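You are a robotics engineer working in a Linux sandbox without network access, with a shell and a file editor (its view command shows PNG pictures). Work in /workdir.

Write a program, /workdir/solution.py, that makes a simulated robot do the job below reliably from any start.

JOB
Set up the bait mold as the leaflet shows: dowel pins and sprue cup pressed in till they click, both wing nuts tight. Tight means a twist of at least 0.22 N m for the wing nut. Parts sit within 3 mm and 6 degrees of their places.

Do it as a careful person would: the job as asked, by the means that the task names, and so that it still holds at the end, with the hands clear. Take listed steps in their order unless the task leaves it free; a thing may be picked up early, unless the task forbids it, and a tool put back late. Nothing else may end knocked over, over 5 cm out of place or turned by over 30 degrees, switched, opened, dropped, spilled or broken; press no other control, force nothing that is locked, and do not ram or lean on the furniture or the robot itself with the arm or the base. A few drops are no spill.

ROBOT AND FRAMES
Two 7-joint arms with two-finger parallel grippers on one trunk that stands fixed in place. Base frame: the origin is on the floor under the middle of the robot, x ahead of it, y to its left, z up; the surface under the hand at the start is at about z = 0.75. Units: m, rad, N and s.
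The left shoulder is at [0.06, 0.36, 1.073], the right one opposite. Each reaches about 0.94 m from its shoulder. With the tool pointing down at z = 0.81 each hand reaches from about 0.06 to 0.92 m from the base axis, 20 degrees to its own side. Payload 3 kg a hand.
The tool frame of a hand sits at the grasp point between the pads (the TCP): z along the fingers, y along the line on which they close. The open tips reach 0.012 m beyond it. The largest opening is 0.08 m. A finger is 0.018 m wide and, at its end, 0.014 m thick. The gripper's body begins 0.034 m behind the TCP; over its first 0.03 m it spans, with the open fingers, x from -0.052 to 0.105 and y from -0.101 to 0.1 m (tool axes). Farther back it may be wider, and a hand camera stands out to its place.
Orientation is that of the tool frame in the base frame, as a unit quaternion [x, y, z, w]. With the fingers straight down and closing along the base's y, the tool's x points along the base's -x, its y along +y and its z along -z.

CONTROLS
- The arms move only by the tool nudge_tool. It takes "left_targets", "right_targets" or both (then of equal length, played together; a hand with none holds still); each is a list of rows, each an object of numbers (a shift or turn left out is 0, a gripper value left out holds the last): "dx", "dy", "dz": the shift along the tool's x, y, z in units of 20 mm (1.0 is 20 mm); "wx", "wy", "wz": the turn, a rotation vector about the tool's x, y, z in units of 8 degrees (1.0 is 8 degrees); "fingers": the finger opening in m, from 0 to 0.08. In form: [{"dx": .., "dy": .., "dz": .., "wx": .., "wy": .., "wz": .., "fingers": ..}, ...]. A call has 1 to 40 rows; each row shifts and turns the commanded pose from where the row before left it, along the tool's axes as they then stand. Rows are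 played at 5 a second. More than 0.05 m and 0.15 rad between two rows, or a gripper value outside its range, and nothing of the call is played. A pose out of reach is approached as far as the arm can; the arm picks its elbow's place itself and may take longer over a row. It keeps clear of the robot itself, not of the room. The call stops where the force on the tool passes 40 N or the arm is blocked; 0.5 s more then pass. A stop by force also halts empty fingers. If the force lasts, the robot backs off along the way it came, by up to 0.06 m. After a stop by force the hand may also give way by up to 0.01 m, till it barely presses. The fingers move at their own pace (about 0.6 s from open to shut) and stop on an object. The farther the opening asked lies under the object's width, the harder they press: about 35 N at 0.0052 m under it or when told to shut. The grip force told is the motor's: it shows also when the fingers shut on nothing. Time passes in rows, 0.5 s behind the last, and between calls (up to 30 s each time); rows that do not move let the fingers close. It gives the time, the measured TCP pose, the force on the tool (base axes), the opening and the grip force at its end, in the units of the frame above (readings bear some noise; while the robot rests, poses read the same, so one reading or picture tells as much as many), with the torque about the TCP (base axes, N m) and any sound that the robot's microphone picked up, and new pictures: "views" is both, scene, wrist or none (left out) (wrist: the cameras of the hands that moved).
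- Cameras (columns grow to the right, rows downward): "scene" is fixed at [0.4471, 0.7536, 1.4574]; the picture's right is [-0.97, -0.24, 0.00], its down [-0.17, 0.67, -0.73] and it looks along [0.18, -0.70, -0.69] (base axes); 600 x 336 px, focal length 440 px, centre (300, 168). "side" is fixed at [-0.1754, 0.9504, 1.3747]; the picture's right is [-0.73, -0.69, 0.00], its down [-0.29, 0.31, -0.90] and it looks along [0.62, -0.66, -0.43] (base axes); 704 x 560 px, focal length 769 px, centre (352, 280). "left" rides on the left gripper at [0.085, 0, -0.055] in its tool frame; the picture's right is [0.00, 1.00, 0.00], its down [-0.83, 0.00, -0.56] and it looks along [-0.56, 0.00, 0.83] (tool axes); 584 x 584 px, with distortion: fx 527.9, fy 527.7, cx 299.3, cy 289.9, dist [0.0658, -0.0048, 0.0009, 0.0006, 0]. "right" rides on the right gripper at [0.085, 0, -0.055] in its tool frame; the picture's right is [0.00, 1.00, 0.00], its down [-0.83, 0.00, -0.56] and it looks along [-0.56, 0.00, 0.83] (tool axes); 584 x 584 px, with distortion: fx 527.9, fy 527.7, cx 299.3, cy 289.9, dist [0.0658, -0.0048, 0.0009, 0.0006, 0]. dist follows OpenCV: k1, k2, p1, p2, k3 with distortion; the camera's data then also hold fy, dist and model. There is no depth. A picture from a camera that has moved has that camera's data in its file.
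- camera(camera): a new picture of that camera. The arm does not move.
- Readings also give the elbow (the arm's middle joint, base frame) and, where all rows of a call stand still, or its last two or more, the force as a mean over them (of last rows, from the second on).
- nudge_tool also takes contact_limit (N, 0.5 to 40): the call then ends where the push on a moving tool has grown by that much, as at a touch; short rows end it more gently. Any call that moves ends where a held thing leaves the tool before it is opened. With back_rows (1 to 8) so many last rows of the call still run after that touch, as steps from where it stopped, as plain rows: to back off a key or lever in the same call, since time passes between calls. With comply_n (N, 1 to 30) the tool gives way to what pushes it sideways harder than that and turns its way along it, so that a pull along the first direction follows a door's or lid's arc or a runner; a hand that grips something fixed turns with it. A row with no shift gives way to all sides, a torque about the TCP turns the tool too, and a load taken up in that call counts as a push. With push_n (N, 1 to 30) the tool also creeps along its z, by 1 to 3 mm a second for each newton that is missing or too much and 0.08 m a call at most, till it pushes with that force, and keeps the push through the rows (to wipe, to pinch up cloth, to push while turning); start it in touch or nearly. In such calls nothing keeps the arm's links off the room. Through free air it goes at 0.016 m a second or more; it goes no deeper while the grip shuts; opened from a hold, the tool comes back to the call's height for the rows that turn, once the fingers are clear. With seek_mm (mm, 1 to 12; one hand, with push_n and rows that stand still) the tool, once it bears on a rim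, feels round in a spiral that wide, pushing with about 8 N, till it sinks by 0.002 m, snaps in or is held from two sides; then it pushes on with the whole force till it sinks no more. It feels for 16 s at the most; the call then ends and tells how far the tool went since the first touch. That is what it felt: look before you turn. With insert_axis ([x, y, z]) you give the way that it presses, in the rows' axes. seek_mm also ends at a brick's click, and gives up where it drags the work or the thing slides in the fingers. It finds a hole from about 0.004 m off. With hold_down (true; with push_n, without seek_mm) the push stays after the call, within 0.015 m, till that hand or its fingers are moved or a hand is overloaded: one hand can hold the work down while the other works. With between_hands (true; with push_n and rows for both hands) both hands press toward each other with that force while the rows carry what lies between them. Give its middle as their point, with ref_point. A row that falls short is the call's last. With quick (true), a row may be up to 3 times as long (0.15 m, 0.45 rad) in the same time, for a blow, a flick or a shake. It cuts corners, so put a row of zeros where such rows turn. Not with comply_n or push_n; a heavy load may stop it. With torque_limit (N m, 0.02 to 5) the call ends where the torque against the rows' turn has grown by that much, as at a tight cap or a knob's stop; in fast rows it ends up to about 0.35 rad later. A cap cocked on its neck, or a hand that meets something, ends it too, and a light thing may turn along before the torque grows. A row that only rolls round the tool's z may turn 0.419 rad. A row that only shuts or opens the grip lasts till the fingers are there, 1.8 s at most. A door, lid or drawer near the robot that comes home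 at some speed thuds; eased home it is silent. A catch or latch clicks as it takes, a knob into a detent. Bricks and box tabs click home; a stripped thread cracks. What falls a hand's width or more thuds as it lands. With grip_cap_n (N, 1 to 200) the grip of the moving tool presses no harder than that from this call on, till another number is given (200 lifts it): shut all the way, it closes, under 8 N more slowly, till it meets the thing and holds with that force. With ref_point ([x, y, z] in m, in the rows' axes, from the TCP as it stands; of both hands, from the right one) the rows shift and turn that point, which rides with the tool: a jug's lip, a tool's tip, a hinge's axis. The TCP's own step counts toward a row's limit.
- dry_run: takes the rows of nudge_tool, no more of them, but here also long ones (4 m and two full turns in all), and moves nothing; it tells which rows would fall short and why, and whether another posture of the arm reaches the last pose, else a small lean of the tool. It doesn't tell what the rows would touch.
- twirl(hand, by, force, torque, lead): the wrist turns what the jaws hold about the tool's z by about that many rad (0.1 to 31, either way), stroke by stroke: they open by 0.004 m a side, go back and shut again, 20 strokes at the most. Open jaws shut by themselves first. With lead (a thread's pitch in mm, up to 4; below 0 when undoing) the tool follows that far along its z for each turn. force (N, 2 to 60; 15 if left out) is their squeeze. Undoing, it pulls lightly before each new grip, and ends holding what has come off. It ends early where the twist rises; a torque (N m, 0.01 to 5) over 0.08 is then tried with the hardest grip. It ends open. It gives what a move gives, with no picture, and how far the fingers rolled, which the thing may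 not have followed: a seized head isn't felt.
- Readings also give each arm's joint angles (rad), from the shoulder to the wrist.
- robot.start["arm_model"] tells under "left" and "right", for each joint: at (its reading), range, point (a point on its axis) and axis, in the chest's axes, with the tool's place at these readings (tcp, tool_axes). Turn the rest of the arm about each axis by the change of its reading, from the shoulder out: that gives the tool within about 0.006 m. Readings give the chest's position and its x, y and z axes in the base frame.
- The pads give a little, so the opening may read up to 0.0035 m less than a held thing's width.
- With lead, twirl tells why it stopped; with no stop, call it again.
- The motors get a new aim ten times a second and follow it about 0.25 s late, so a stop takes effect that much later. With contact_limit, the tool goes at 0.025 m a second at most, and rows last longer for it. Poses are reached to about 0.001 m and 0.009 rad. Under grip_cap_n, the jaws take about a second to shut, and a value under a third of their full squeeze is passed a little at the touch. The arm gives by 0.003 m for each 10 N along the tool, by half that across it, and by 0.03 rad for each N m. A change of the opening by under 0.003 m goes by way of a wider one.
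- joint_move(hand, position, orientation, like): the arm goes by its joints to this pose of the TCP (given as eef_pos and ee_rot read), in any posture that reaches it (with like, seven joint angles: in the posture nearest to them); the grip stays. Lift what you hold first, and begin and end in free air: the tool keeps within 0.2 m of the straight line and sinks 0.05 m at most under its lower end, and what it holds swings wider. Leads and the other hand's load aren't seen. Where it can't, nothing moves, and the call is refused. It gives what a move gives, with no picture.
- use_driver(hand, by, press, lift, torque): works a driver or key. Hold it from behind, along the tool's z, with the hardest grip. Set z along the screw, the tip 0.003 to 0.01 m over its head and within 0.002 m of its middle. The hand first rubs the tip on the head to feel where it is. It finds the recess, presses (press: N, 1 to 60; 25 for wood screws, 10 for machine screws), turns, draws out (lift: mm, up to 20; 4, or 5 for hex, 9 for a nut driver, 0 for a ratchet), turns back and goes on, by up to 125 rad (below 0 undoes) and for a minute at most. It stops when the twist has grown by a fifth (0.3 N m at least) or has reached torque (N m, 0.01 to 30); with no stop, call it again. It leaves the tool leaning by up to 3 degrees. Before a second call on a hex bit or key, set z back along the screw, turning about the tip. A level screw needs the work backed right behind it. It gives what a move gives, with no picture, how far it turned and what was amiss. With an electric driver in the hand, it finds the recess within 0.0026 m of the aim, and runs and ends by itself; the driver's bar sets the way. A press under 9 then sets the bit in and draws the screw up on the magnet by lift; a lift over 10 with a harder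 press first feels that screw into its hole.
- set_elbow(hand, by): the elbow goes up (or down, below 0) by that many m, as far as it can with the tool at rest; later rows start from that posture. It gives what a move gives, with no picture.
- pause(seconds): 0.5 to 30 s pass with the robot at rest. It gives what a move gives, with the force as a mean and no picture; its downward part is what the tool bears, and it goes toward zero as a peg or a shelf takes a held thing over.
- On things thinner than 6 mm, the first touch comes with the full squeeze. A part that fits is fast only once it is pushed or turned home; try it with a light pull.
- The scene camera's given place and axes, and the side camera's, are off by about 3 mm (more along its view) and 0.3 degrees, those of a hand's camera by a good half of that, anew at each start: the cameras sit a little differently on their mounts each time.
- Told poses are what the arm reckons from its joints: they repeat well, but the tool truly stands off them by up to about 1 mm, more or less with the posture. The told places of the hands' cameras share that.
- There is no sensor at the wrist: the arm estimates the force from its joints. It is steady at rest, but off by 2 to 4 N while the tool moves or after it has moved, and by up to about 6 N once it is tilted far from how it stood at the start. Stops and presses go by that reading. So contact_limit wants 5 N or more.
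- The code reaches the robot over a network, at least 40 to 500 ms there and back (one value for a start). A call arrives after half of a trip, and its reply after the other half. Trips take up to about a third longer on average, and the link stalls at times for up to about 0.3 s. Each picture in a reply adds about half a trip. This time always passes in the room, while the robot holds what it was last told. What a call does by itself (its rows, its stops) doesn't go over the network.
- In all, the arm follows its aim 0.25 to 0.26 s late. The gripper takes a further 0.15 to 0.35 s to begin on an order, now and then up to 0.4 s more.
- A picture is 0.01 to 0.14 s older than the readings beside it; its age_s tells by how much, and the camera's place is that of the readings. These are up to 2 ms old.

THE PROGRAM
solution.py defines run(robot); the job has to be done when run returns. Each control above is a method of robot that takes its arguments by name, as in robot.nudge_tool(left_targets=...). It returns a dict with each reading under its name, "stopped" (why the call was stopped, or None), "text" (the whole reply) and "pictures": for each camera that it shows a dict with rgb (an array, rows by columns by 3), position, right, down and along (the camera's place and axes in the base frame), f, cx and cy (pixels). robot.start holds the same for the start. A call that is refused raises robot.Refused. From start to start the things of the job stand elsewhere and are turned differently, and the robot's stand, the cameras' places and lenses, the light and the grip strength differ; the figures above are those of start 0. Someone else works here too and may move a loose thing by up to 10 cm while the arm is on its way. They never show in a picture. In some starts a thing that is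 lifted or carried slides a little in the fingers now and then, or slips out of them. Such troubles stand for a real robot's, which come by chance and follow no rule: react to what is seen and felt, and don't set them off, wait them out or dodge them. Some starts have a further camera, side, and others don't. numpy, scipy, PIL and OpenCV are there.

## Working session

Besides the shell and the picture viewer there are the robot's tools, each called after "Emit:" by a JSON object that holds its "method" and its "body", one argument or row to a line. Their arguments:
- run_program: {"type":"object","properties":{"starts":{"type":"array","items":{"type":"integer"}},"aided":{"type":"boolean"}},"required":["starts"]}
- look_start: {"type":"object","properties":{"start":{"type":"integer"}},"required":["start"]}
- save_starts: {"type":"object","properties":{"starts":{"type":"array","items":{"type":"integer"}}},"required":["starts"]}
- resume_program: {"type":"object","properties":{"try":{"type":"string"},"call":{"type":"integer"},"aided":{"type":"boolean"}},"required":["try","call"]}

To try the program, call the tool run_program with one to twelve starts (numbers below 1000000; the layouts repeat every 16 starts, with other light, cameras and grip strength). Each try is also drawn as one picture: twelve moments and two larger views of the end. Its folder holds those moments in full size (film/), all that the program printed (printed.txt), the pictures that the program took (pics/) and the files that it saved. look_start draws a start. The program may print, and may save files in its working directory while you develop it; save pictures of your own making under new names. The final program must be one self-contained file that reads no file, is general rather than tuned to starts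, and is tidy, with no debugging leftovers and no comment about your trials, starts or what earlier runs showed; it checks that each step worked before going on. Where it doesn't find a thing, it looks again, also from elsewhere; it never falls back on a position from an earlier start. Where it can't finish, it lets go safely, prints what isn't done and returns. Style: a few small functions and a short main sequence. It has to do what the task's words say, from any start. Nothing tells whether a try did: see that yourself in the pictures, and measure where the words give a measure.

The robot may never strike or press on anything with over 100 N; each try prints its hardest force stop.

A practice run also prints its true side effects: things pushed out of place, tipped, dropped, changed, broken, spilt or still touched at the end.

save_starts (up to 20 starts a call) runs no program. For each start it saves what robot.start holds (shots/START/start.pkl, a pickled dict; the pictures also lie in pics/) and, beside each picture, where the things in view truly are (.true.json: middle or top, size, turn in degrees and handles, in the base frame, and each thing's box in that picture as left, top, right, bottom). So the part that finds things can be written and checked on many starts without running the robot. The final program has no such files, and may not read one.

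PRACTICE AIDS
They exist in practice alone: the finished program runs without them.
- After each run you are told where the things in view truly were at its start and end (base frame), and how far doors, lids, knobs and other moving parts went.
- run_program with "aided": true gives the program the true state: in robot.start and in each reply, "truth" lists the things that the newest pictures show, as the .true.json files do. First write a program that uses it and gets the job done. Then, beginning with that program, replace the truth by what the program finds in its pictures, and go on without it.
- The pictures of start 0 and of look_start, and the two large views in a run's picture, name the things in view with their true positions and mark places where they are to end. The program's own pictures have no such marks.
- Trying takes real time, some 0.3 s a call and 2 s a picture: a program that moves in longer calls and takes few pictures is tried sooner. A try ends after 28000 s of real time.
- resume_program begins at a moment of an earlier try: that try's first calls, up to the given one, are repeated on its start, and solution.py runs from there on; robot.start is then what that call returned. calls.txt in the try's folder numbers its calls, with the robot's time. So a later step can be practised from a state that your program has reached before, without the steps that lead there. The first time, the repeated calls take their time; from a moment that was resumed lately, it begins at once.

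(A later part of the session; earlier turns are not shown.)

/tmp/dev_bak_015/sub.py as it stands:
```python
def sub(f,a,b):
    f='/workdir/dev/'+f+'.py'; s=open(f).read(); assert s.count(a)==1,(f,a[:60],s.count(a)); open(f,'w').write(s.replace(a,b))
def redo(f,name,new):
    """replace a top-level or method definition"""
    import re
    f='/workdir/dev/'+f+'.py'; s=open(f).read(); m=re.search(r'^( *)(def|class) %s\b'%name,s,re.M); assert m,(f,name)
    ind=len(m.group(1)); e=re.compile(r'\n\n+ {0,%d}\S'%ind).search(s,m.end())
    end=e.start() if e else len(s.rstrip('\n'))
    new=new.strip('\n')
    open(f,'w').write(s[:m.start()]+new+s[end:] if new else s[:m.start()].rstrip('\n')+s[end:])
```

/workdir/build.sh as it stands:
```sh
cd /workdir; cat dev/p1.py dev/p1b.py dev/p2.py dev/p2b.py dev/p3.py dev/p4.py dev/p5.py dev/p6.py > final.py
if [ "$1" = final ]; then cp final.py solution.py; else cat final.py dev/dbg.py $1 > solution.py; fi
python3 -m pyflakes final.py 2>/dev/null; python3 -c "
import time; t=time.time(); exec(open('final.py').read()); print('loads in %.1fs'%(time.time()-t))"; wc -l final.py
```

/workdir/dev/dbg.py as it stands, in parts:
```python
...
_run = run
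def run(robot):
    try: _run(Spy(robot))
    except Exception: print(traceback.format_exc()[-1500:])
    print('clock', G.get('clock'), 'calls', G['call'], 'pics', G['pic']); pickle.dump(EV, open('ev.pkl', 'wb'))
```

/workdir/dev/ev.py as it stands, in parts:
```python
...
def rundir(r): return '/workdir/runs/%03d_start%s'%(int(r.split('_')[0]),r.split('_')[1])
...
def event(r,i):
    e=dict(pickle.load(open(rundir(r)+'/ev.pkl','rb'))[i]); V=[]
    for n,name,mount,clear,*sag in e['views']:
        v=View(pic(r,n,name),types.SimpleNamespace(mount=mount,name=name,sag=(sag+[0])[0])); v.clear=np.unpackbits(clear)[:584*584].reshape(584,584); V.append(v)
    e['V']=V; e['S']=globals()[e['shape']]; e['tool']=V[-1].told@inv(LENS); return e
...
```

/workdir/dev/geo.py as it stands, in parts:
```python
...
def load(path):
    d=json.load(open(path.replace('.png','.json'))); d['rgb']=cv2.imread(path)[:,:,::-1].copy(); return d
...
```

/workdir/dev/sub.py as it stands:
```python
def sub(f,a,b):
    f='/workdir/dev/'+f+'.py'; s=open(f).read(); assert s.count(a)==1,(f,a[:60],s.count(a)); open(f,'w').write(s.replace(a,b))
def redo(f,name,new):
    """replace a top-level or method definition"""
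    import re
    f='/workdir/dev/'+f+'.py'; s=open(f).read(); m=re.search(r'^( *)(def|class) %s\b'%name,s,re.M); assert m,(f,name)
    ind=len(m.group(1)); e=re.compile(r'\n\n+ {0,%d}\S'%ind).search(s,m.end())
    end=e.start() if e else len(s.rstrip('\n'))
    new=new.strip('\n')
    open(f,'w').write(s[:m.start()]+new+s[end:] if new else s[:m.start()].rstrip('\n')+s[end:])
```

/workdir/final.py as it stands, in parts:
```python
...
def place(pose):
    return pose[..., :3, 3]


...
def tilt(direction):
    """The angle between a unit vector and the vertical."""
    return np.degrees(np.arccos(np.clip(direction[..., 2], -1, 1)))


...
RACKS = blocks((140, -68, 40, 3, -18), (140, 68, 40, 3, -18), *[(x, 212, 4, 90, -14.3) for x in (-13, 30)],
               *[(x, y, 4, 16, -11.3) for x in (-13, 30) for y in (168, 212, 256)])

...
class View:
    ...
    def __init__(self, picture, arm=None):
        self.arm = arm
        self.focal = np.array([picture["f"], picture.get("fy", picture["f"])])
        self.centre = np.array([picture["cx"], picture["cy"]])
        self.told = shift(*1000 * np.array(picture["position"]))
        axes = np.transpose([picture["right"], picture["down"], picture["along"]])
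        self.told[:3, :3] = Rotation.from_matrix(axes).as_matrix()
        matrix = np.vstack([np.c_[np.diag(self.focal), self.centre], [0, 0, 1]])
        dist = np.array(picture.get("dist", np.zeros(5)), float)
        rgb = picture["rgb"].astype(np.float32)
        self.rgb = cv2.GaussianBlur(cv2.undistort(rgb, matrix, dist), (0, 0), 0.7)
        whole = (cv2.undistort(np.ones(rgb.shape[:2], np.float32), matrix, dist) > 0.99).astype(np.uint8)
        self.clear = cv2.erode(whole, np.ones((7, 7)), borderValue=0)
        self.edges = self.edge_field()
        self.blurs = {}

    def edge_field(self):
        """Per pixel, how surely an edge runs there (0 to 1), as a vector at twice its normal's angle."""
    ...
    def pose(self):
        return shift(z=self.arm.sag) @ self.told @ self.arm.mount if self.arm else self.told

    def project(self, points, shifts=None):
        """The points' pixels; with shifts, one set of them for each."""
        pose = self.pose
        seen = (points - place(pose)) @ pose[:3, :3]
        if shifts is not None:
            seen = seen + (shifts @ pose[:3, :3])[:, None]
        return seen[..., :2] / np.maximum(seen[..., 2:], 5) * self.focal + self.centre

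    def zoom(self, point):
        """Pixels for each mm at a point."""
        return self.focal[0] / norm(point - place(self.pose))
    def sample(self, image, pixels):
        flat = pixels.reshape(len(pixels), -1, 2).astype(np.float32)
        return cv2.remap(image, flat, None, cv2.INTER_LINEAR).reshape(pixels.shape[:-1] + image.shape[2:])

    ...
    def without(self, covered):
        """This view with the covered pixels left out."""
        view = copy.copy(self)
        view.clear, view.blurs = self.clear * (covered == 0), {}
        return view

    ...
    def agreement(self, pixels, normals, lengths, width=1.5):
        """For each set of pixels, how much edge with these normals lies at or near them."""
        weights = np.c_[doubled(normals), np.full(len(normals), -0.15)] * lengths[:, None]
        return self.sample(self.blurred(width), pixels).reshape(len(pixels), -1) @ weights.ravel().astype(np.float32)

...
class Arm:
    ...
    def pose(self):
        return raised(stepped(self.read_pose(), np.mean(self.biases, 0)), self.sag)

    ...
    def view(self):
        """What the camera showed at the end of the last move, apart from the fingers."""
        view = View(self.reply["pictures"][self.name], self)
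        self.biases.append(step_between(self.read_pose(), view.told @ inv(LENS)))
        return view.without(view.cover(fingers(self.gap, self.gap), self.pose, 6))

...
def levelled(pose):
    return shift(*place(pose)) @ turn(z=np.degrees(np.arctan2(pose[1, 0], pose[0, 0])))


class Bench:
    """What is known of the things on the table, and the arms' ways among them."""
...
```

```bash
cd /workdir && sed -n '/===== left thick core rod/,/===== mold top/p' runs/021_start30/log.txt | cut -c1-220; grep -A12 "===== right wing nut" runs/021_start30/log.txt | cut -c1-200 | head -40
```

```text
 391.9 c153  ===== left thick core rod
 399.2 c154  second_thoughts thick core rod 1v e41 m108/0.51 [560.2 135.  777.3] t1 y-0 d[ 0.   0.3  0.   0.  -1.1 -0.1] vs re rod [1.2 1.  0.9] t0 
 404.3 c155  second_thoughts thick core rod 2v e42 m257/0.53 [559.5 135.3 780.5] t0 y-0 d[-0.7  0.6  0.  -0.1 -3.6 -0.1] vs re rod [0.5 1.3 3.3] t0 
 404.3 c157  choose thick core rod -> left gap 14 open 23 pick lean 0 head 180; put lean 0 head -180 goal [540.2 -48.1 786.4] t0 y0 
 411.2 c158  refine e43 m145/0.57 [563.  134.9 780.6] t0 y0 d[ 3.5 -0.5  0.  -0.  -0.3  0.2] vs re rod [4.  0.9 3.5] t0
 420.9 c164      l {'contact_limit': 6} z790.8 F [1.7, 0.7, 1.3] Tz 0.14 gap 0.0227  
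 423.0 c165      l {'contact_limit': 6} z785.3 F [1.3, 1.9, 1.9] Tz 0.07 gap 0.0227  
 426.5 c167  pick_up gap 13.4 
 430.5 c168  measure_mold e44 m701/0.76 [588.9 -99.2 786.1] t0 y0 d[-0.  -0.1 -0.3 -0.   0.1  0. ] vs t mold [-2.1  0.8  3.6] t0 
 430.5 c168  measure_load e45 m233/0.48 [539.  -48.4 812.1] t10 y0 d[-0.1 -0.2  1.9 -0.  -0.1  0.5] vs re rod [2.6 0.7 2. ] t3 held [1.4 0.2 4.3] steady m117/0.38 slid m233/0.48 
 434.9 c171  line_up level 788.9 off [-0.2 -0.1  0.3  0.2  0.2  0.1] 
 437.6 c172      l {'contact_limit': 7} z792.7 F [0.6, 3.1, 2.7] Tz 0.1 gap 0.0134  stopped in row 8 (left hand): the force on the tool changed by as much
 453.2 c173      l {'push_n': 9, 'seek_mm': 3, 'insert_axis': [-0.174, -0.002, 0.985]} z792.2 F [2.5, 2.5, 1.3] Tz -0.11 gap 0.0134  stopped in row 10 (left hand): it sank and bears again, or is held fro
 455.5 c174      l {'contact_limit': 7} z792.2 F [2.1, 2.6, 0.5] Tz -0.05 gap 0.0134  stopped in row 4 (left hand): the force on the tool changed by as much
 459.4 c176  measure_mold e46 m1137/0.80 [588.3 -98.8 786.3] t0 y0 d[-0.6  0.4  0.2 -0.1  0.   0.1] vs t mold [-2.7  0.2  3.8] t0 
 459.4 c176  measure_load e47 m330/0.56 [540.8 -48.6 810.1] t2 y-1 d[ 0.7  0.5  0.2  0.1 -1.9 -1. ] vs re rod [2.8 0.9 3.2] t8 held [ 2.1 -0.3  4.3] steady m330/0.56 slid m332/0.56 
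 461.1 c177  line_up level 789.0 off [-0.3  0.  -0.5 -0.3 -0.  -0.1] 
 463.8 c178      l {'contact_limit': 7} z793.1 F [3.0, 0.9, 2.4] Tz -0.01 gap 0.0134  stopped in row 8 (left hand): the force on the tool changed by as much
 474.6 c179      l {'push_n': 9, 'seek_mm': 3, 'insert_axis': [-0.139, 0.005, 0.99]} z792.6 F [1.0, 2.4, 0.8] Tz 0.03 gap 0.0134  stopped in row 10 (left hand): it sank and bears again, or is held fro
 476.5 c180      l {'contact_limit': 7} z792.6 F [0.7, 2.6, 0.6] Tz -0.01 gap 0.0134  stopped in row 4 (left hand): the force on the tool changed by as much
 480.7 c182  measure_mold e48 m999/0.83 [588.2 -99.  786.1] t0 y0 d[-0.1 -0.3 -0.1 -0.1  0.1 -0. ] vs t mold [-1.8 -0.   3.6] t0 
 480.7 c182  measure_load e49 m205/0.49 [539.6 -47.8 810.1] t0 y0 d[-0.2 -0.2 -0.  -0.  -0.2  0.2] vs re rod [2.6 0.4 2.2] t6 held [ 1.8 -0.1  4.3] steady m205/0.49 slid m206/0.49 
 484.9 c185  line_up level 789.0 off [-0.2 -0.3  0.3 -0.  -0.1 -0.3] 
 487.4 c186      l {'contact_limit': 7} z793.0 F [1.0, 2.4, 1.4] Tz 0.04 gap 0.0134  stopped in row 7 (left hand): the force on the tool changed by as much
 496.7 c187      l {'push_n': 9, 'seek_mm': 3, 'insert_axis': [-0.135, 0.001, 0.991]} z792.5 F [0.5, 0.5, -0.1] Tz 0.06 gap 0.0134  stopped in row 10 (left hand): it sank and bears again, or is held fro
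 498.6 c188      l {'contact_limit': 7} z792.5 F [0.5, 1.4, -0.2] Tz -0.01 gap 0.0134  stopped in row 4 (left hand): the force on the tool changed by as much
 500.0 c189  TROUBLE the left thick core rod does not go in
 508.3 c192      l {'contact_limit': 5} z787.0 F [0.3, 1.1, 1.4] Tz 0.15 gap 0.0134  stopped in row 10 (left hand): the force on the tool changed by as muc
 511.8 c194  ===== left thick core rod
 518.9 c195  second_thoughts thick core rod 1v e50 m136/0.54 [563.7 135.4 778.8] t0 y-0 d[ 0.3  0.4 -0.2  0.   0.2 -0.4] vs re rod [1.7 1.2 0.6] t2 
 524.1 c196  second_thoughts thick core rod 2v e51 m263/0.50 [563.3 134.7 778.8] t0 y0 d[-0.1 -0.3 -0.1 -0.   0.2  0.4] vs re rod [1.3 0.9 0.7] t2 
 524.1 c198  choose thick core rod -> left gap 14 open 23 pick lean 10 head -180; put lean 10 head -180 goal [539.4 -48.2 786.1] t0 y0 
 531.2 c199  refine e52 m258/0.71 [564.8 134.8 778.9] t0 y0 d[ 1.5  0.1  0.1 -0.   0.1 -0.1] vs re rod [2.8 0.9 0.7] t2
 536.1 c201      l {'contact_limit': 6} z788.0 F [1.8, 0.1, 1.3] Tz 0.19 gap 0.0224  
 538.0 c202      l {'contact_limit': 6} z784.7 F [1.9, 0.8, 1.5] Tz 0.22 gap 0.0224  
 541.5 c204  pick_up gap 13.4 
 545.2 c205  measure_mold e53 m592/0.73 [588.  -98.7 786.4] t0 y0 d[-0.2  0.4  0.3 -0.1 -0.1  0.2] vs t mold [-2.   0.3  3.9] t0 
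 545.2 c205  measure_load e54 m61/0.30 [539.  -47.7 811.8] t2 y1 d[-1.4  0.1  1.5  0.1  1.8  0.4] vs re rod [2.  0.6 0.9] t2 held [ 0.5 -0.1  5.4] steady m61/0.30 slid m97/0.33 
 554.4 c212  line_up level 790.7 off [ 0.2 -0.3  0.1 -0.2 -0.  -0.3] 
 557.5 c213      l {'contact_limit': 7} z791.1 F [1.2, 1.3, 2.8] Tz 0.29 gap 0.0134  stopped in row 9 (left hand): the force on the tool changed by as much
 564.0 c216  measure_mold e55 m708/0.85 [588.1 -98.9 786.3] t0 y0 d[ 0.  -0.2 -0.1  0.  -0.1 -0.1] vs t mold [-1.9  0.1  3.8] t0 
 564.0 c216  check e56 m107/0.42 [ 539.5 -115.3  786.3] t0 y1 d[0.1 0.9 0.  0.  0.  0.4] vs re rod [1.5 1.1 0.3] t0
 564.0 c216  check e57 m198/0.47 [539.7 -82.8 786.2] t0 y1 d[ 0.5 -0.6 -0.1  0.  -0.   0.8] vs re rod [0.7 0.8 0.2] t0
 564.0 c216  check e58 m142/0.39 [539.1 -48.2 786.4] t0 y0 d[-0.  -0.1  0.1 -0.  -0.3  0.2] vs re rod [ 1.1 -0.   0.6] t0
 564.0 c216  ===== mold top
 632.7 c241  ===== right wing nut
 637.7 c242  second_thoughts wing nut 1v e69 m261/0.65 [ 499.1 -209.3  760. ] t0 y91 d[-0.8 -0.5  0.1 -0.1 -0.3  0.8] vs ng nut [-1.  -0.3 -0.5] t0 
 642.8 c243  second_thoughts wing nut 2v e70 m450/0.59 [ 499.  -209.2  760.2] t1 y91 d[-0.9 -0.4  0.2  0.3 -0.4  1.1] vs ng nut [-1.1 -0.3 -0.3] t0 
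 642.8 c245  choose wing nut -> right gap 38 open 56 pick lean 1 head 1; put lean 0 head 60 goal [ 578.7 -180.   807.1] t0 y150 
 650.2 c246  refine e71 m-148/0.06 [ 495.6 -209.2  760.2] t0 y90 d[-3.4  0.1  0.  -0.   0.   3.2] vs ng nut [-46.4  35.8  -0.3] t0
 653.2 c247  second_thoughts wing nut 1v e72 m-52/0.12 [ 492.9 -198.4  768.9] t116 y-83 d[ 1.4  0.8 -0.   0.   0.2 -3.2] vs ng nut [-58.5  45.4  -6.6] t0 
 658.3 c248  second_thoughts wing nut 2v e73 m-154/0.08 [ 497.3 -200.1  768.3] t98 y-97 d[ 0.8 -0.9  0.1  0.1  0.2  1.6] vs ng nut [-55.   46.4  -4.1] t0 
 658.3 c248  TROUBLE the wing nut is not where it was
 658.3 c248  ===== right wing nut
 674.5 c251  search 
        wing nut m339/0.55 [ 540.7 -245.6  760.1] t0 y84 (12s)
 691.0 c252  second_thoughts wing nut 1v e74 m249/0.63 [ 540.3 -245.4  760.1] t0 y84 d[-0.4  0.2  0.1 -0.3 -0.3 -6.5] vs ng nut [-1.8 -0.3 -0.4] t0 
 696.0 c253  second_thoughts wing nut 2v e75 m439/0.58 [ 540.4 -245.4  760.2] t0 y84 d[-0.3  0.2  0.2 -0.  -0.5 -6.4] vs ng nut [-1.7 -0.4 -0.3] t0 
 696.0 c255  choose wing nut -> right gap 14 open 32 pick lean 0 head 84; put lean 0 head 60 goal [ 578.7 -180.   807.1] t0 y60 
 701.0 c256  refine e76 m212/0.55 [ 540.4 -245.3  760.2] t0 y83 d[-0.   0.1  0.  -0.1  0.2  3.7] vs ng nut [-1.7 -0.3 -0.3] t0
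 710.5 c262      r {'contact_limit': 6} z778.9 F [0.5, 1.2, -0.1] Tz 0.0 gap 0.032  
 713.9 c263      r {'contact_limit': 6} z771.4 F [0.3, 0.1, 0.7] Tz 0.07 gap 0.032  stopped in row 10 (right hand): the force on the tool changed by as mu
 718.6 c266  pick_up gap 15.0 
 721.5 c267  measure_mold e77 m424/0.64 [586.5 -99.6 785.7] t0 y0 d[ 0.1  0.4  0.1  0.   0.1 -0.2] vs ld top [-0.5 -0.6 -0.7] t0 
 721.5 c267  measure_load e78 m157/0.72 [ 578.9 -180.   827.3] t1 y60 d[ 0.3 -0.1 -0.   0.1 -0.1  0.2] vs ng nut [-1.2 -0.  -0.2] t0 held [-0.3 -0.4 12.3] steady m157/0.72 slid m153/0.73 
 723.1 c268  line_up level 819.7 off [-0.   0.   0.1 -0.2 -0.  -0.2] 
```

```bash
cd /workdir && for s in 19 20 25 26 29 31; do echo == $s; tail -1 runs/021_start$s/log.txt | cut -c1-100; ls -la --time-style=full-iso runs/021_start$s/log.txt | cut -c30-75; ls runs/021_start$s/pics | wc -l; done; dmesg 2>/dev/null | grep -i -E "oom|kill" | tail -5; cat dev/t3.py
```

```text
== 19
  72.5 c19   calibrate left e3 m9600/0.76 [638.2  -0.5 786.3] t0 y-0 d[-2.3  1.6  1.8 -0.1  0.   0. 
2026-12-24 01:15:22.438795260 +0000 runs/021_s
42
== 20
  71.3 c19   calibrate left e3 m9228/0.74 [ 688.5 -101.2  785.6] t0 y-0 d[-0.7  2.2 -3.3 -0.1 -0.1  
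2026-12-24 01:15:42.658796113 +0000 runs/021_s
42
== 25
  71.8 c19   calibrate left e3 m9193/0.73 [586.5   0.1 786.1] t0 y-0 d[-0.2 -0.2 -0.7  0.1 -0.   0.1
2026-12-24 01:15:19.542795138 +0000 runs/021_s
42
== 26
  74.1 c19   calibrate left e3 m9732/0.76 [686.3  -0.8 784.5] t0 y-0 d[-2.3  0.8  1.5 -0.  -0.   0. 
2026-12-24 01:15:47.882796334 +0000 runs/021_s
42
== 29
  78.2 c19   calibrate left e3 m9429/0.75 [538.1  51.9 786.1] t0 y0 d[-0.1  0.8 -0.8  0.  -0.1 -0.2]
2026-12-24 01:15:24.590979595 +0000 runs/021_s
42
== 31
  70.4 c19   calibrate left e3 m9289/0.74 [637.   -1.5 786. ] t0 y-0 d[-0.8  1.  -0.7 -0.1 -0.   0.1
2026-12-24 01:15:44.242796180 +0000 runs/021_s
42
exec(open('dev/off.py').read())
cv2.setNumThreads(1)
for s in map(int,sys.argv[1:]):
    d=ready(s); m=stepped(d['fit']['right'],step_between(d['fit']['right'],d['fit']['left'])/2); V=views(d,('find','survey'))
    ground=Relief(m); cands=[]; t=time.time()
    for x in (240,320):
        for y in range(-240,241,80): cands+=scan(LEAFLET,[turn(z=a) for a in range(-30,31,3)],place(m)[:2]+[x,y]+square_grid(40,8),V,ground,5)[:1]
    leaf=fit(LEAFLET,max(cands,key=lambda b:b[0])[1],V,[20,20,1,.2,.2,5],(12,8,5,3),sway=1).pose
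    known=[(MOLD,m),(PLATE,m),(PADS,m),(RACKS,m),(LEAFLET,leaf)]; ground=ground.plus(known[:4]+[(BOARD,m)])
    W=[v.without(sum(v.cover(*k,2) for k in known)+v.trace(BOARD,m,3)) for v in V]
    F=search(collections.Counter({RED_ROD:2,BLUE_ROD:2,MOLD_TOP:1,WING_NUT:2,SPRUE_CUP:1,DOWEL_PIN:2}),W,ground); out=[]
    for k,r in F:
        c=moved(r.pose,(k.shape.corners.min(0)+k.shape.corners.max(0))/2)
        tr=min([t for t in d['truth'] if 'centre' in t and 'board' not in t['name']],key=lambda t:norm(np.array(t['centre'])*1000-c)); e=c-np.array(tr['centre'])*1000
        dt=abs(tilt(r.pose[:3,2])-tr['tilt']) if 'rod' not in k.name else 0; yaw=np.degrees(np.arctan2(r.pose[1,0],r.pose[0,0]))
        dy=(yaw-tr['yaw']-90+180)%360-180 if k is MOLD_TOP else (yaw-tr['yaw']+90)%180-90 if k is WING_NUT else 0
        ok=tr['name']==k.name and norm(e)<4 and dt<8 and abs(dy)<6
        out.append('%s %.0f/%.2f'%(k.name[-3:],r.merit,r.share)+('' if ok else ' [BAD %s at %s dt%.0f dy%.0f]'%(np.round(e),np.round(c-place(m)),dt,dy)))
    print(s,'%.0fs'%(time.time()-t),len(F),'; '.join(out),flush=True)
```

```bash
cd /workdir && cat > dev/mem.py <<'EOF'
import sys,resource,cProfile,pstats
exec(open('/workdir/dev/ev.py').read().split("if __name__")[0])
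rss=lambda:resource.getrusage(0).ru_maxrss//1024
print('loaded',rss())
r=sys.argv[1]; E=pickle.load(open(rundir(r)+'/ev.pkl','rb')); cal=[event(r,i) for i,e in enumerate(E) if e['tag']=='cal']
b=Bench.__new__(Bench); b.arms=[0,1]; b.mold=levelled(cal[1]['pose']); b.board=b.mold.copy(); b.leaflet=[]; b.loose=[]; b.decoys=[]; b.seated={}
b.calibrate=lambda a:cal[a]['V'][:-4]
print('views',rss()); t=time.time()
p=cProfile.Profile(); p.runcall(b.explore); print('explore',rss(),time.time()-t,time.process_time())
for q in b.loose: print(q.kind.name,place(q.pose),tilt(q.pose[:3,2]).round())
pstats.Stats(p).sort_stats('tottime').print_stats(12)
EOF
python3 dev/mem.py 21_30 | cut -c1-150
```

```text
loaded 93
views 263
explore 586 53.75810241699219 72.325922421
thick core rod [560.65 134.94 776.08] 1.0
thick core rod [560.85  90.77 776.06] 1.0
thin core rod [559.57  46.78 774.76] 0.0
thin core rod [560.31 178.67 774.49] 0.0
mold top [728.24 -99.28 767.73] 0.0
wing nut [ 500.   -208.98  759.09] 0.0
sprue cup [446.23 -70.73 748.41] 0.0
dowel pin [ 708.51 -242.81  771.38] 0.0
dowel pin [ 450.48 -212.38  761.23] 0.0
wing nut [ 657.1  -433.78  748.73] 0.0
         15328486 function calls (14947782 primitive calls) in 53.757 seconds

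   Ordered by: internal time
   List reduced from 262 to 12 due to restriction <12>

   ncalls  tottime  percall  cumtime  percall filename:lineno(function)
   159909   12.908    0.000   13.854    0.000 <string>:242(project)
    86729    7.241    0.000    7.241    0.000 {remap}
   374375    5.215    0.000    5.215    0.000 {method 'reduce' of 'numpy.ufunc' objects}
    88811    2.372    0.000    5.231    0.000 <string>:77(crossing)
    41910    2.226    0.000    8.686    0.000 <string>:123(outline)
      163    2.117    0.013   34.866    0.214 <string>:434(scan)
      460    2.040    0.004   16.623    0.036 <string>:359(fit)
    10260    1.541    0.000    5.489    0.001 <string>:302(nearest_edges)
     8281    1.022    0.000    2.191    0.000 <string>:404(cells)
    41901    0.853    0.000   13.310    0.000 <string>:275(outline)
```

```bash
cd /workdir && cat > /tmp/e6.py <<'EOF'
exec(open('/workdir/dev/sub.py').read())
sub('p2','''        self.edges = self.edge_field()
        self.blurs = {}
''','''        self.edges = self.edge_field()
''')
sub('p2','''        view.clear, view.blurs = self.clear * (covered == 0), {}''','''        view.clear = self.clear * (covered == 0)''')
redo('p2','blurred','''
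    @functools.lru_cache(12)
    def blurred(self, width):
        field = cv2.GaussianBlur(self.edges * self.clear[..., None], (0, 0), width) * max(1, width / 2)
        return np.dstack([field, self.clear]).astype(np.float32, copy=False)
''')
redo('p2','project','''
    def project(self, points, shifts=None):
        """The points' pixels; with shifts, one set of them for each."""
        pose = self.pose
        seen = np.moveaxis((points - place(pose)) @ pose[:3, :3], -1, 0)
        if shifts is not None:
            seen = [along + offsets[:, None] for along, offsets in zip(seen, (shifts @ pose[:3, :3]).T)]
        depth = np.maximum(seen[2], 5)
        return np.stack([seen[i] / depth * self.focal[i] + self.centre[i] for i in (0, 1)], -1)
''')
sub('p1b','*[(x, y, 4, 16, -11.3)','*[(x, y, 4, 12.5, -11.3)')
sub('p6','''def run(robot):
''','''def run(robot):
    cv2.setNumThreads(1)
''')
EOF
python3 /tmp/e6.py && sed -i 's/^print(.loaded.,rss())/cv2.setNumThreads(1); print("loaded",rss())/' dev/mem.py && sed -i "s/'pics', G\['pic'\]);/'pics', G['pic'], 'MB', __import__('resource').getrusage(0).ru_maxrss \/\/ 1024);/" dev/dbg.py && bash build.sh && python3 dev/mem.py 21_30 | cut -c1-150
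```

```text
loads in 1.0s
1475 final.py
loaded 93
views 262
explore 331 49.25699281692505 67.594238261
thick core rod [560.64 134.95 776.08] 1.0
thick core rod [560.83  90.76 776.06] 1.0
thin core rod [559.57  46.77 774.76] 0.0
thin core rod [560.3  178.65 774.49] 0.0
mold top [728.24 -99.28 767.73] 0.0
wing nut [ 500.   -208.98  759.09] 0.0
sprue cup [446.23 -70.73 748.41] 0.0
dowel pin [ 708.51 -242.81  771.38] 0.0
dowel pin [ 450.48 -212.38  761.23] 0.0
wing nut [ 657.1  -433.78  748.73] 0.0
         19940055 function calls (19569814 primitive calls) in 49.256 seconds

   Ordered by: internal time
   List reduced from 262 to 12 due to restriction <12>

   ncalls  tottime  percall  cumtime  percall filename:lineno(function)
    84506    7.334    0.000    7.334    0.000 {remap}
   365770    4.998    0.000    4.998    0.000 {method 'reduce' of 'numpy.ufunc' objects}
   156105    4.008    0.000    7.712    0.000 <string>:241(project)
    86475    2.287    0.000    5.028    0.000 <string>:77(crossing)
    40887    2.191    0.000    8.419    0.000 <string>:123(outline)
      163    2.104    0.013   29.399    0.180 <string>:433(scan)
      460    2.097    0.005   17.779    0.039 <string>:358(fit)
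     9972    1.506    0.000    5.347    0.001 <string>:301(nearest_edges)
      670    1.307    0.002    1.307    0.002 {GaussianBlur}
```

```bash
cd /workdir && cat > /tmp/e7.py <<'EOF'
exec(open('/workdir/dev/sub.py').read())
sub('p2','''        return self.sample(self.blurred(width), pixels).reshape(len(pixels), -1) @ weights.ravel().astype(np.float32)''',
'''        return np.einsum("ijk,jk->i", self.sample(self.blurred(width), pixels), weights.astype(np.float32))''')
EOF
python3 /tmp/e7.py && bash build.sh && python3 dev/mem.py 21_30 | cut -c1-150 | head -5
```

```text
loads in 0.9s
1475 final.py
loaded 93
views 263
explore 332 48.97776699066162 66.981408771
thick core rod [560.64 134.95 776.08] 1.0
thick core rod [560.83  90.76 776.06] 1.0
```

Emit:
{"method": "run_program", "body": {
  "starts": [41,42,45,47,35,36,33],
  "aided": true
}}

```text
start 41: the program ran to its end; ended at 840 s after 405 calls; force stops 0; side effects: none; picture: runs/022_start41/film.png
truly, at the start (base frame, m): thick core rod middle [0.588, 0.234, 0.777], turned -90.0 degrees; thin core rod middle [0.588, 0.278, 0.776], turned -90.0 degrees; thin core rod middle [0.588, 0.146, 0.776], turned -90.0 degrees; thick core rod middle [0.588, 0.19, 0.777], turned -90.0 degrees; mold top middle [0.728, 0.0, 0.786], turned -90.0 degrees; dowel pin middle [0.457, 0.015, 0.762], turned -63.0 degrees; dowel pin middle [0.589, -0.325, 0.762], turned 112.0 degrees; wing nut middle [0.581, -0.16, 0.771], turned 61.0 degrees; wing nut middle [0.685, -0.3, 0.771], turned -113.0 degrees; sprue cup middle [0.661, -0.146, 0.774], turned 144.0 degrees; bait mold middle [0.591, 0.0, 0.786], turned -90.0 degrees; mold work board middle [0.633, 0.0, 0.762], turned -90.0 degrees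; leaflet middle [0.95, 0.084, 0.883], turned -77.0 degrees
truly, at the end (base frame, m): thick core rod middle [0.568, 0.051, 0.786], turned -91.0 degrees; thin core rod middle [0.569, 0.017, 0.786], turned -90.0 degrees; thin core rod middle [0.569, -0.017, 0.786], turned -91.0 degrees; thick core rod middle [0.568, -0.051, 0.786], turned -90.0 degrees; mold top middle [0.589, 0.0, 0.804], turned -90.0 degrees; dowel pin middle [0.611, -0.08, 0.785], turned -79.0 degrees; dowel pin middle [0.611, 0.08, 0.785], turned 154.0 degrees; wing nut middle [0.58, -0.08, 0.811], turned 42.0 degrees; wing nut middle [0.58, 0.08, 0.811], turned -133.0 degrees; sprue cup middle [0.613, 0.0, 0.804], turned 54.0 degrees
The mold is set up.
clock 840.0 calls 405 pics 72 MB 348

start 42: the program ran to its end; ended at 882 s after 425 calls; force stops 0; side effects: none; picture: runs/022_start42/film.png
truly, at the start (base frame, m): thick core rod middle [0.688, 0.234, 0.777], turned -90.0 degrees; thin core rod middle [0.688, 0.278, 0.776], turned -90.0 degrees; thin core rod middle [0.688, 0.146, 0.776], turned -90.0 degrees; thick core rod middle [0.688, 0.19, 0.777], turned -90.0 degrees; mold top middle [0.8, 0.11, 0.784], turned 82.0 degrees; dowel pin middle [0.786, -0.281, 0.772], turned 111.0 degrees; dowel pin middle [0.684, -0.231, 0.772], turned -113.0 degrees; wing nut middle [0.542, -0.23, 0.761], turned 127.0 degrees; wing nut middle [0.542, 0.02, 0.761], turned -20.0 degrees; sprue cup middle [0.689, -0.285, 0.774], turned -139.0 degrees; bait mold middle [0.691, 0.0, 0.786], turned -90.0 degrees; mold work board middle [0.733, 0.0, 0.762], turned -90.0 degrees
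truly, at the end (base frame, m): thick core rod middle [0.669, 0.052, 0.786], turned -90.0 degrees; thin core rod middle [0.669, 0.018, 0.786], turned -89.0 degrees; thin core rod middle [0.668, -0.016, 0.786], turned -91.0 degrees; thick core rod middle [0.668, -0.05, 0.786], turned -90.0 degrees; mold top middle [0.689, 0.001, 0.804], turned -90.0 degrees; dowel pin middle [0.712, 0.081, 0.785], turned 139.0 degrees; dowel pin middle [0.712, -0.079, 0.785], turned -72.0 degrees; wing nut middle [0.681, 0.081, 0.811], turned 38.0 degrees; wing nut middle [0.681, -0.079, 0.811], turned -149.0 degrees; sprue cup middle [0.713, 0.001, 0.804], turned 164.0 degrees
The mold is set up.
clock 882.0 calls 425 pics 73 MB 338

start 45: the program ran to its end; ended at 1045 s after 429 calls; force stops 0; side effects: none; picture: runs/022_start45/film.png
truly, at the start (base frame, m): thick core rod middle [0.538, 0.284, 0.777], turned -90.0 degrees; thin core rod middle [0.538, 0.328, 0.776], turned -90.0 degrees; thin core rod middle [0.538, 0.196, 0.776], turned -90.0 degrees; thick core rod middle [0.538, 0.24, 0.777], turned -90.0 degrees; mold top middle [0.657, 0.11, 0.786], turned 77.0 degrees; dowel pin middle [0.5, -0.084, 0.772], turned 135.0 degrees; dowel pin middle [0.496, -0.247, 0.772], turned 88.0 degrees; wing nut middle [0.424, -0.181, 0.761], turned -71.0 degrees; wing nut middle [0.407, 0.02, 0.761], turned -90.0 degrees; sprue cup middle [0.444, 0.137, 0.774], turned -109.0 degrees; bait mold middle [0.541, 0.05, 0.786], turned -90.0 degrees; mold work board middle [0.583, 0.05, 0.762], turned -90.0 degrees
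truly, at the end (base frame, m): thick core rod middle [0.517, 0.102, 0.786], turned -90.0 degrees; thin core rod middle [0.518, 0.067, 0.786], turned -90.0 degrees; thin core rod middle [0.518, 0.033, 0.786], turned -90.0 degrees; thick core rod middle [0.517, 0.0, 0.786], turned -90.0 degrees; mold top middle [0.537, 0.051, 0.804], turned -90.0 degrees; dowel pin middle [0.56, -0.03, 0.785], turned 118.0 degrees; dowel pin middle [0.561, 0.13, 0.785], turned 147.0 degrees; wing nut middle [0.53, 0.13, 0.811], turned -41.0 degrees; wing nut middle [0.529, -0.03, 0.811], turned 137.0 degrees; sprue cup middle [0.561, 0.051, 0.804], turned -99.0 degrees
left wing nut: the wing nut is not where it was
The mold is set up.
clock 1044.8 calls 429 pics 82 MB 346

start 47: the program ran to its end; ended at 903 s after 432 calls; force stops 0; side effects: none; picture: runs/022_start47/film.png
truly, at the start (base frame, m): thick core rod middle [0.638, 0.234, 0.777], turned -90.0 degrees; thin core rod middle [0.638, 0.278, 0.776], turned -90.0 degrees; thin core rod middle [0.638, 0.146, 0.776], turned -90.0 degrees; thick core rod middle [0.638, 0.19, 0.777], turned -90.0 degrees; mold top middle [0.795, 0.109, 0.784], turned 84.0 degrees; dowel pin middle [0.825, -0.182, 0.772], turned -117.0 degrees; dowel pin middle [0.714, -0.248, 0.772], turned -121.0 degrees; wing nut middle [0.747, -0.132, 0.771], turned 100.0 degrees; wing nut middle [0.544, -0.163, 0.771], turned -19.0 degrees; sprue cup middle [0.598, -0.285, 0.774], turned -79.0 degrees; bait mold middle [0.641, 0.0, 0.786], turned -90.0 degrees; mold work board middle [0.683, 0.0, 0.762], turned -90.0 degrees
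truly, at the end (base frame, m): thick core rod middle [0.618, 0.051, 0.786], turned -91.0 degrees; thin core rod middle [0.618, 0.018, 0.786], turned -90.0 degrees; thin core rod middle [0.618, -0.016, 0.786], turned -91.0 degrees; thick core rod middle [0.618, -0.05, 0.786], turned -90.0 degrees; mold top middle [0.638, 0.001, 0.804], turned -90.0 degrees; dowel pin middle [0.661, 0.08, 0.785], turned -85.0 degrees; dowel pin middle [0.661, -0.08, 0.785], turned -121.0 degrees; wing nut middle [0.63, 0.08, 0.811], turned 51.0 degrees; wing nut middle [0.63, -0.08, 0.811], turned -57.0 degrees; sprue cup middle [0.662, 0.001, 0.804], turned -155.0 degrees
right wing nut: the wing nut is not where it was
The mold is set up.
clock 902.6 calls 432 pics 80 MB 334

start 35: the program ran to its end; ended at 870 s after 399 calls; force stops 0; side effects: none; picture: runs/022_start35/film.png
truly, at the start (base frame, m): thick core rod middle [0.638, 0.234, 0.777], turned -90.0 degrees; thin core rod middle [0.638, 0.278, 0.776], turned -90.0 degrees; thin core rod middle [0.638, 0.146, 0.776], turned -90.0 degrees; thick core rod middle [0.638, 0.19, 0.777], turned -90.0 degrees; mold top middle [0.731, -0.324, 0.777], turned -135.0 degrees; dowel pin middle [0.517, -0.182, 0.762], turned 162.0 degrees; dowel pin middle [0.776, -0.133, 0.772], turned 40.0 degrees; wing nut middle [0.558, -0.299, 0.771], turned 5.0 degrees; wing nut middle [0.846, -0.145, 0.761], turned -86.0 degrees; sprue cup middle [0.529, -0.071, 0.764], turned -105.0 degrees; bait mold middle [0.641, 0.0, 0.786], turned -90.0 degrees; mold work board middle [0.683, 0.0, 0.762], turned -90.0 degrees
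truly, at the end (base frame, m): thick core rod middle [0.618, 0.051, 0.786], turned -90.0 degrees; thin core rod middle [0.619, 0.017, 0.786], turned -90.0 degrees; thin core rod middle [0.618, -0.017, 0.786], turned -89.0 degrees; thick core rod middle [0.618, -0.052, 0.786], turned -90.0 degrees; mold top middle [0.638, -0.001, 0.804], turned -90.0 degrees; dowel pin middle [0.661, 0.079, 0.785], turned -156.0 degrees; dowel pin middle [0.661, -0.081, 0.785], turned 82.0 degrees; wing nut middle [0.63, 0.08, 0.811], turned 42.0 degrees; wing nut middle [0.63, -0.08, 0.811], turned -65.0 degrees; sprue cup middle [0.662, -0.001, 0.804], turned -126.0 degrees
The mold is set up.
clock 870.0 calls 399 pics 72 MB 346

start 36: the program ran to its end; ended at 1106 s after 503 calls; force stops 1, the hardest at 40 N; side effects: none; picture: runs/022_start36/film.png
truly, at the start (base frame, m): thick core rod middle [0.688, 0.134, 0.777], turned -90.0 degrees; thin core rod middle [0.688, 0.178, 0.776], turned -90.0 degrees; thin core rod middle [0.688, 0.046, 0.776], turned -90.0 degrees; thick core rod middle [0.688, 0.09, 0.777], turned -90.0 degrees; mold top middle [0.849, -0.053, 0.784], turned -91.0 degrees; dowel pin middle [0.716, -0.423, 0.762], turned -122.0 degrees; dowel pin middle [0.572, -0.065, 0.762], turned 156.0 degrees; wing nut middle [0.559, -0.379, 0.757], turned 93.0 degrees; wing nut middle [0.819, -0.269, 0.771], turned 137.0 degrees; sprue cup middle [0.788, -0.365, 0.774], turned 98.0 degrees; bait mold middle [0.691, -0.1, 0.786], turned -90.0 degrees; mold work board middle [0.733, -0.1, 0.762], turned -90.0 degrees
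truly, at the end (base frame, m): thick core rod middle [0.668, -0.049, 0.786], turned -90.0 degrees; thin core rod middle [0.668, -0.084, 0.786], turned -90.0 degrees; thin core rod middle [0.668, -0.117, 0.786], turned -91.0 degrees; thick core rod middle [0.667, -0.152, 0.786], turned -90.0 degrees; mold top middle [0.688, -0.101, 0.804], turned -90.0 degrees; dowel pin middle [0.711, -0.021, 0.785], turned -101.0 degrees; dowel pin middle [0.71, -0.181, 0.786], turned 160.0 degrees; wing nut middle [0.68, -0.02, 0.811], turned -152.0 degrees; wing nut middle [0.679, -0.18, 0.811], turned 102.0 degrees; sprue cup middle [0.712, -0.101, 0.804], turned 69.0 degrees
left wing nut: the fingers did not close on the wing nut
left wing nut: the fingers did not close on the wing nut
The mold is set up.
clock 1105.9 calls 503 pics 88 MB 338

start 33: the program ran to its end; ended at 1017 s after 458 calls; force stops 0; side effects: none; picture: runs/022_start33/film.png
truly, at the start (base frame, m): thick core rod middle [0.688, 0.134, 0.777], turned -90.0 degrees; thin core rod middle [0.688, 0.178, 0.776], turned -90.0 degrees; thin core rod middle [0.688, 0.046, 0.776], turned -90.0 degrees; thick core rod middle [0.688, 0.09, 0.777], turned -90.0 degrees; mold top middle [0.828, -0.1, 0.786], turned -90.0 degrees; dowel pin middle [0.613, -0.291, 0.772], turned -112.0 degrees; dowel pin middle [0.789, -0.376, 0.772], turned 75.0 degrees; wing nut middle [0.566, -0.052, 0.757], turned 108.0 degrees; wing nut middle [0.569, -0.153, 0.761], turned 87.0 degrees; sprue cup middle [0.579, -0.083, 0.764], turned -143.0 degrees; bait mold middle [0.691, -0.1, 0.786], turned -90.0 degrees; mold work board middle [0.733, -0.1, 0.762], turned -90.0 degrees
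truly, at the end (base frame, m): thick core rod middle [0.667, -0.05, 0.786], turned -90.0 degrees; thin core rod middle [0.667, -0.084, 0.786], turned -90.0 degrees; thin core rod middle [0.667, -0.118, 0.786], turned -90.0 degrees; thick core rod middle [0.666, -0.152, 0.786], turned -91.0 degrees; mold top middle [0.686, -0.101, 0.804], turned -91.0 degrees; dowel pin middle [0.709, -0.182, 0.786], turned -117.0 degrees; dowel pin middle [0.71, -0.022, 0.786], turned 58.0 degrees; wing nut middle [0.679, -0.021, 0.811], turned 58.0 degrees; wing nut middle [0.678, -0.181, 0.811], turned 113.0 degrees; sprue cup middle [0.71, -0.102, 0.804], turned 141.0 degrees
The mold is set up.
clock 1016.6 calls 458 pics 81 MB 344
```

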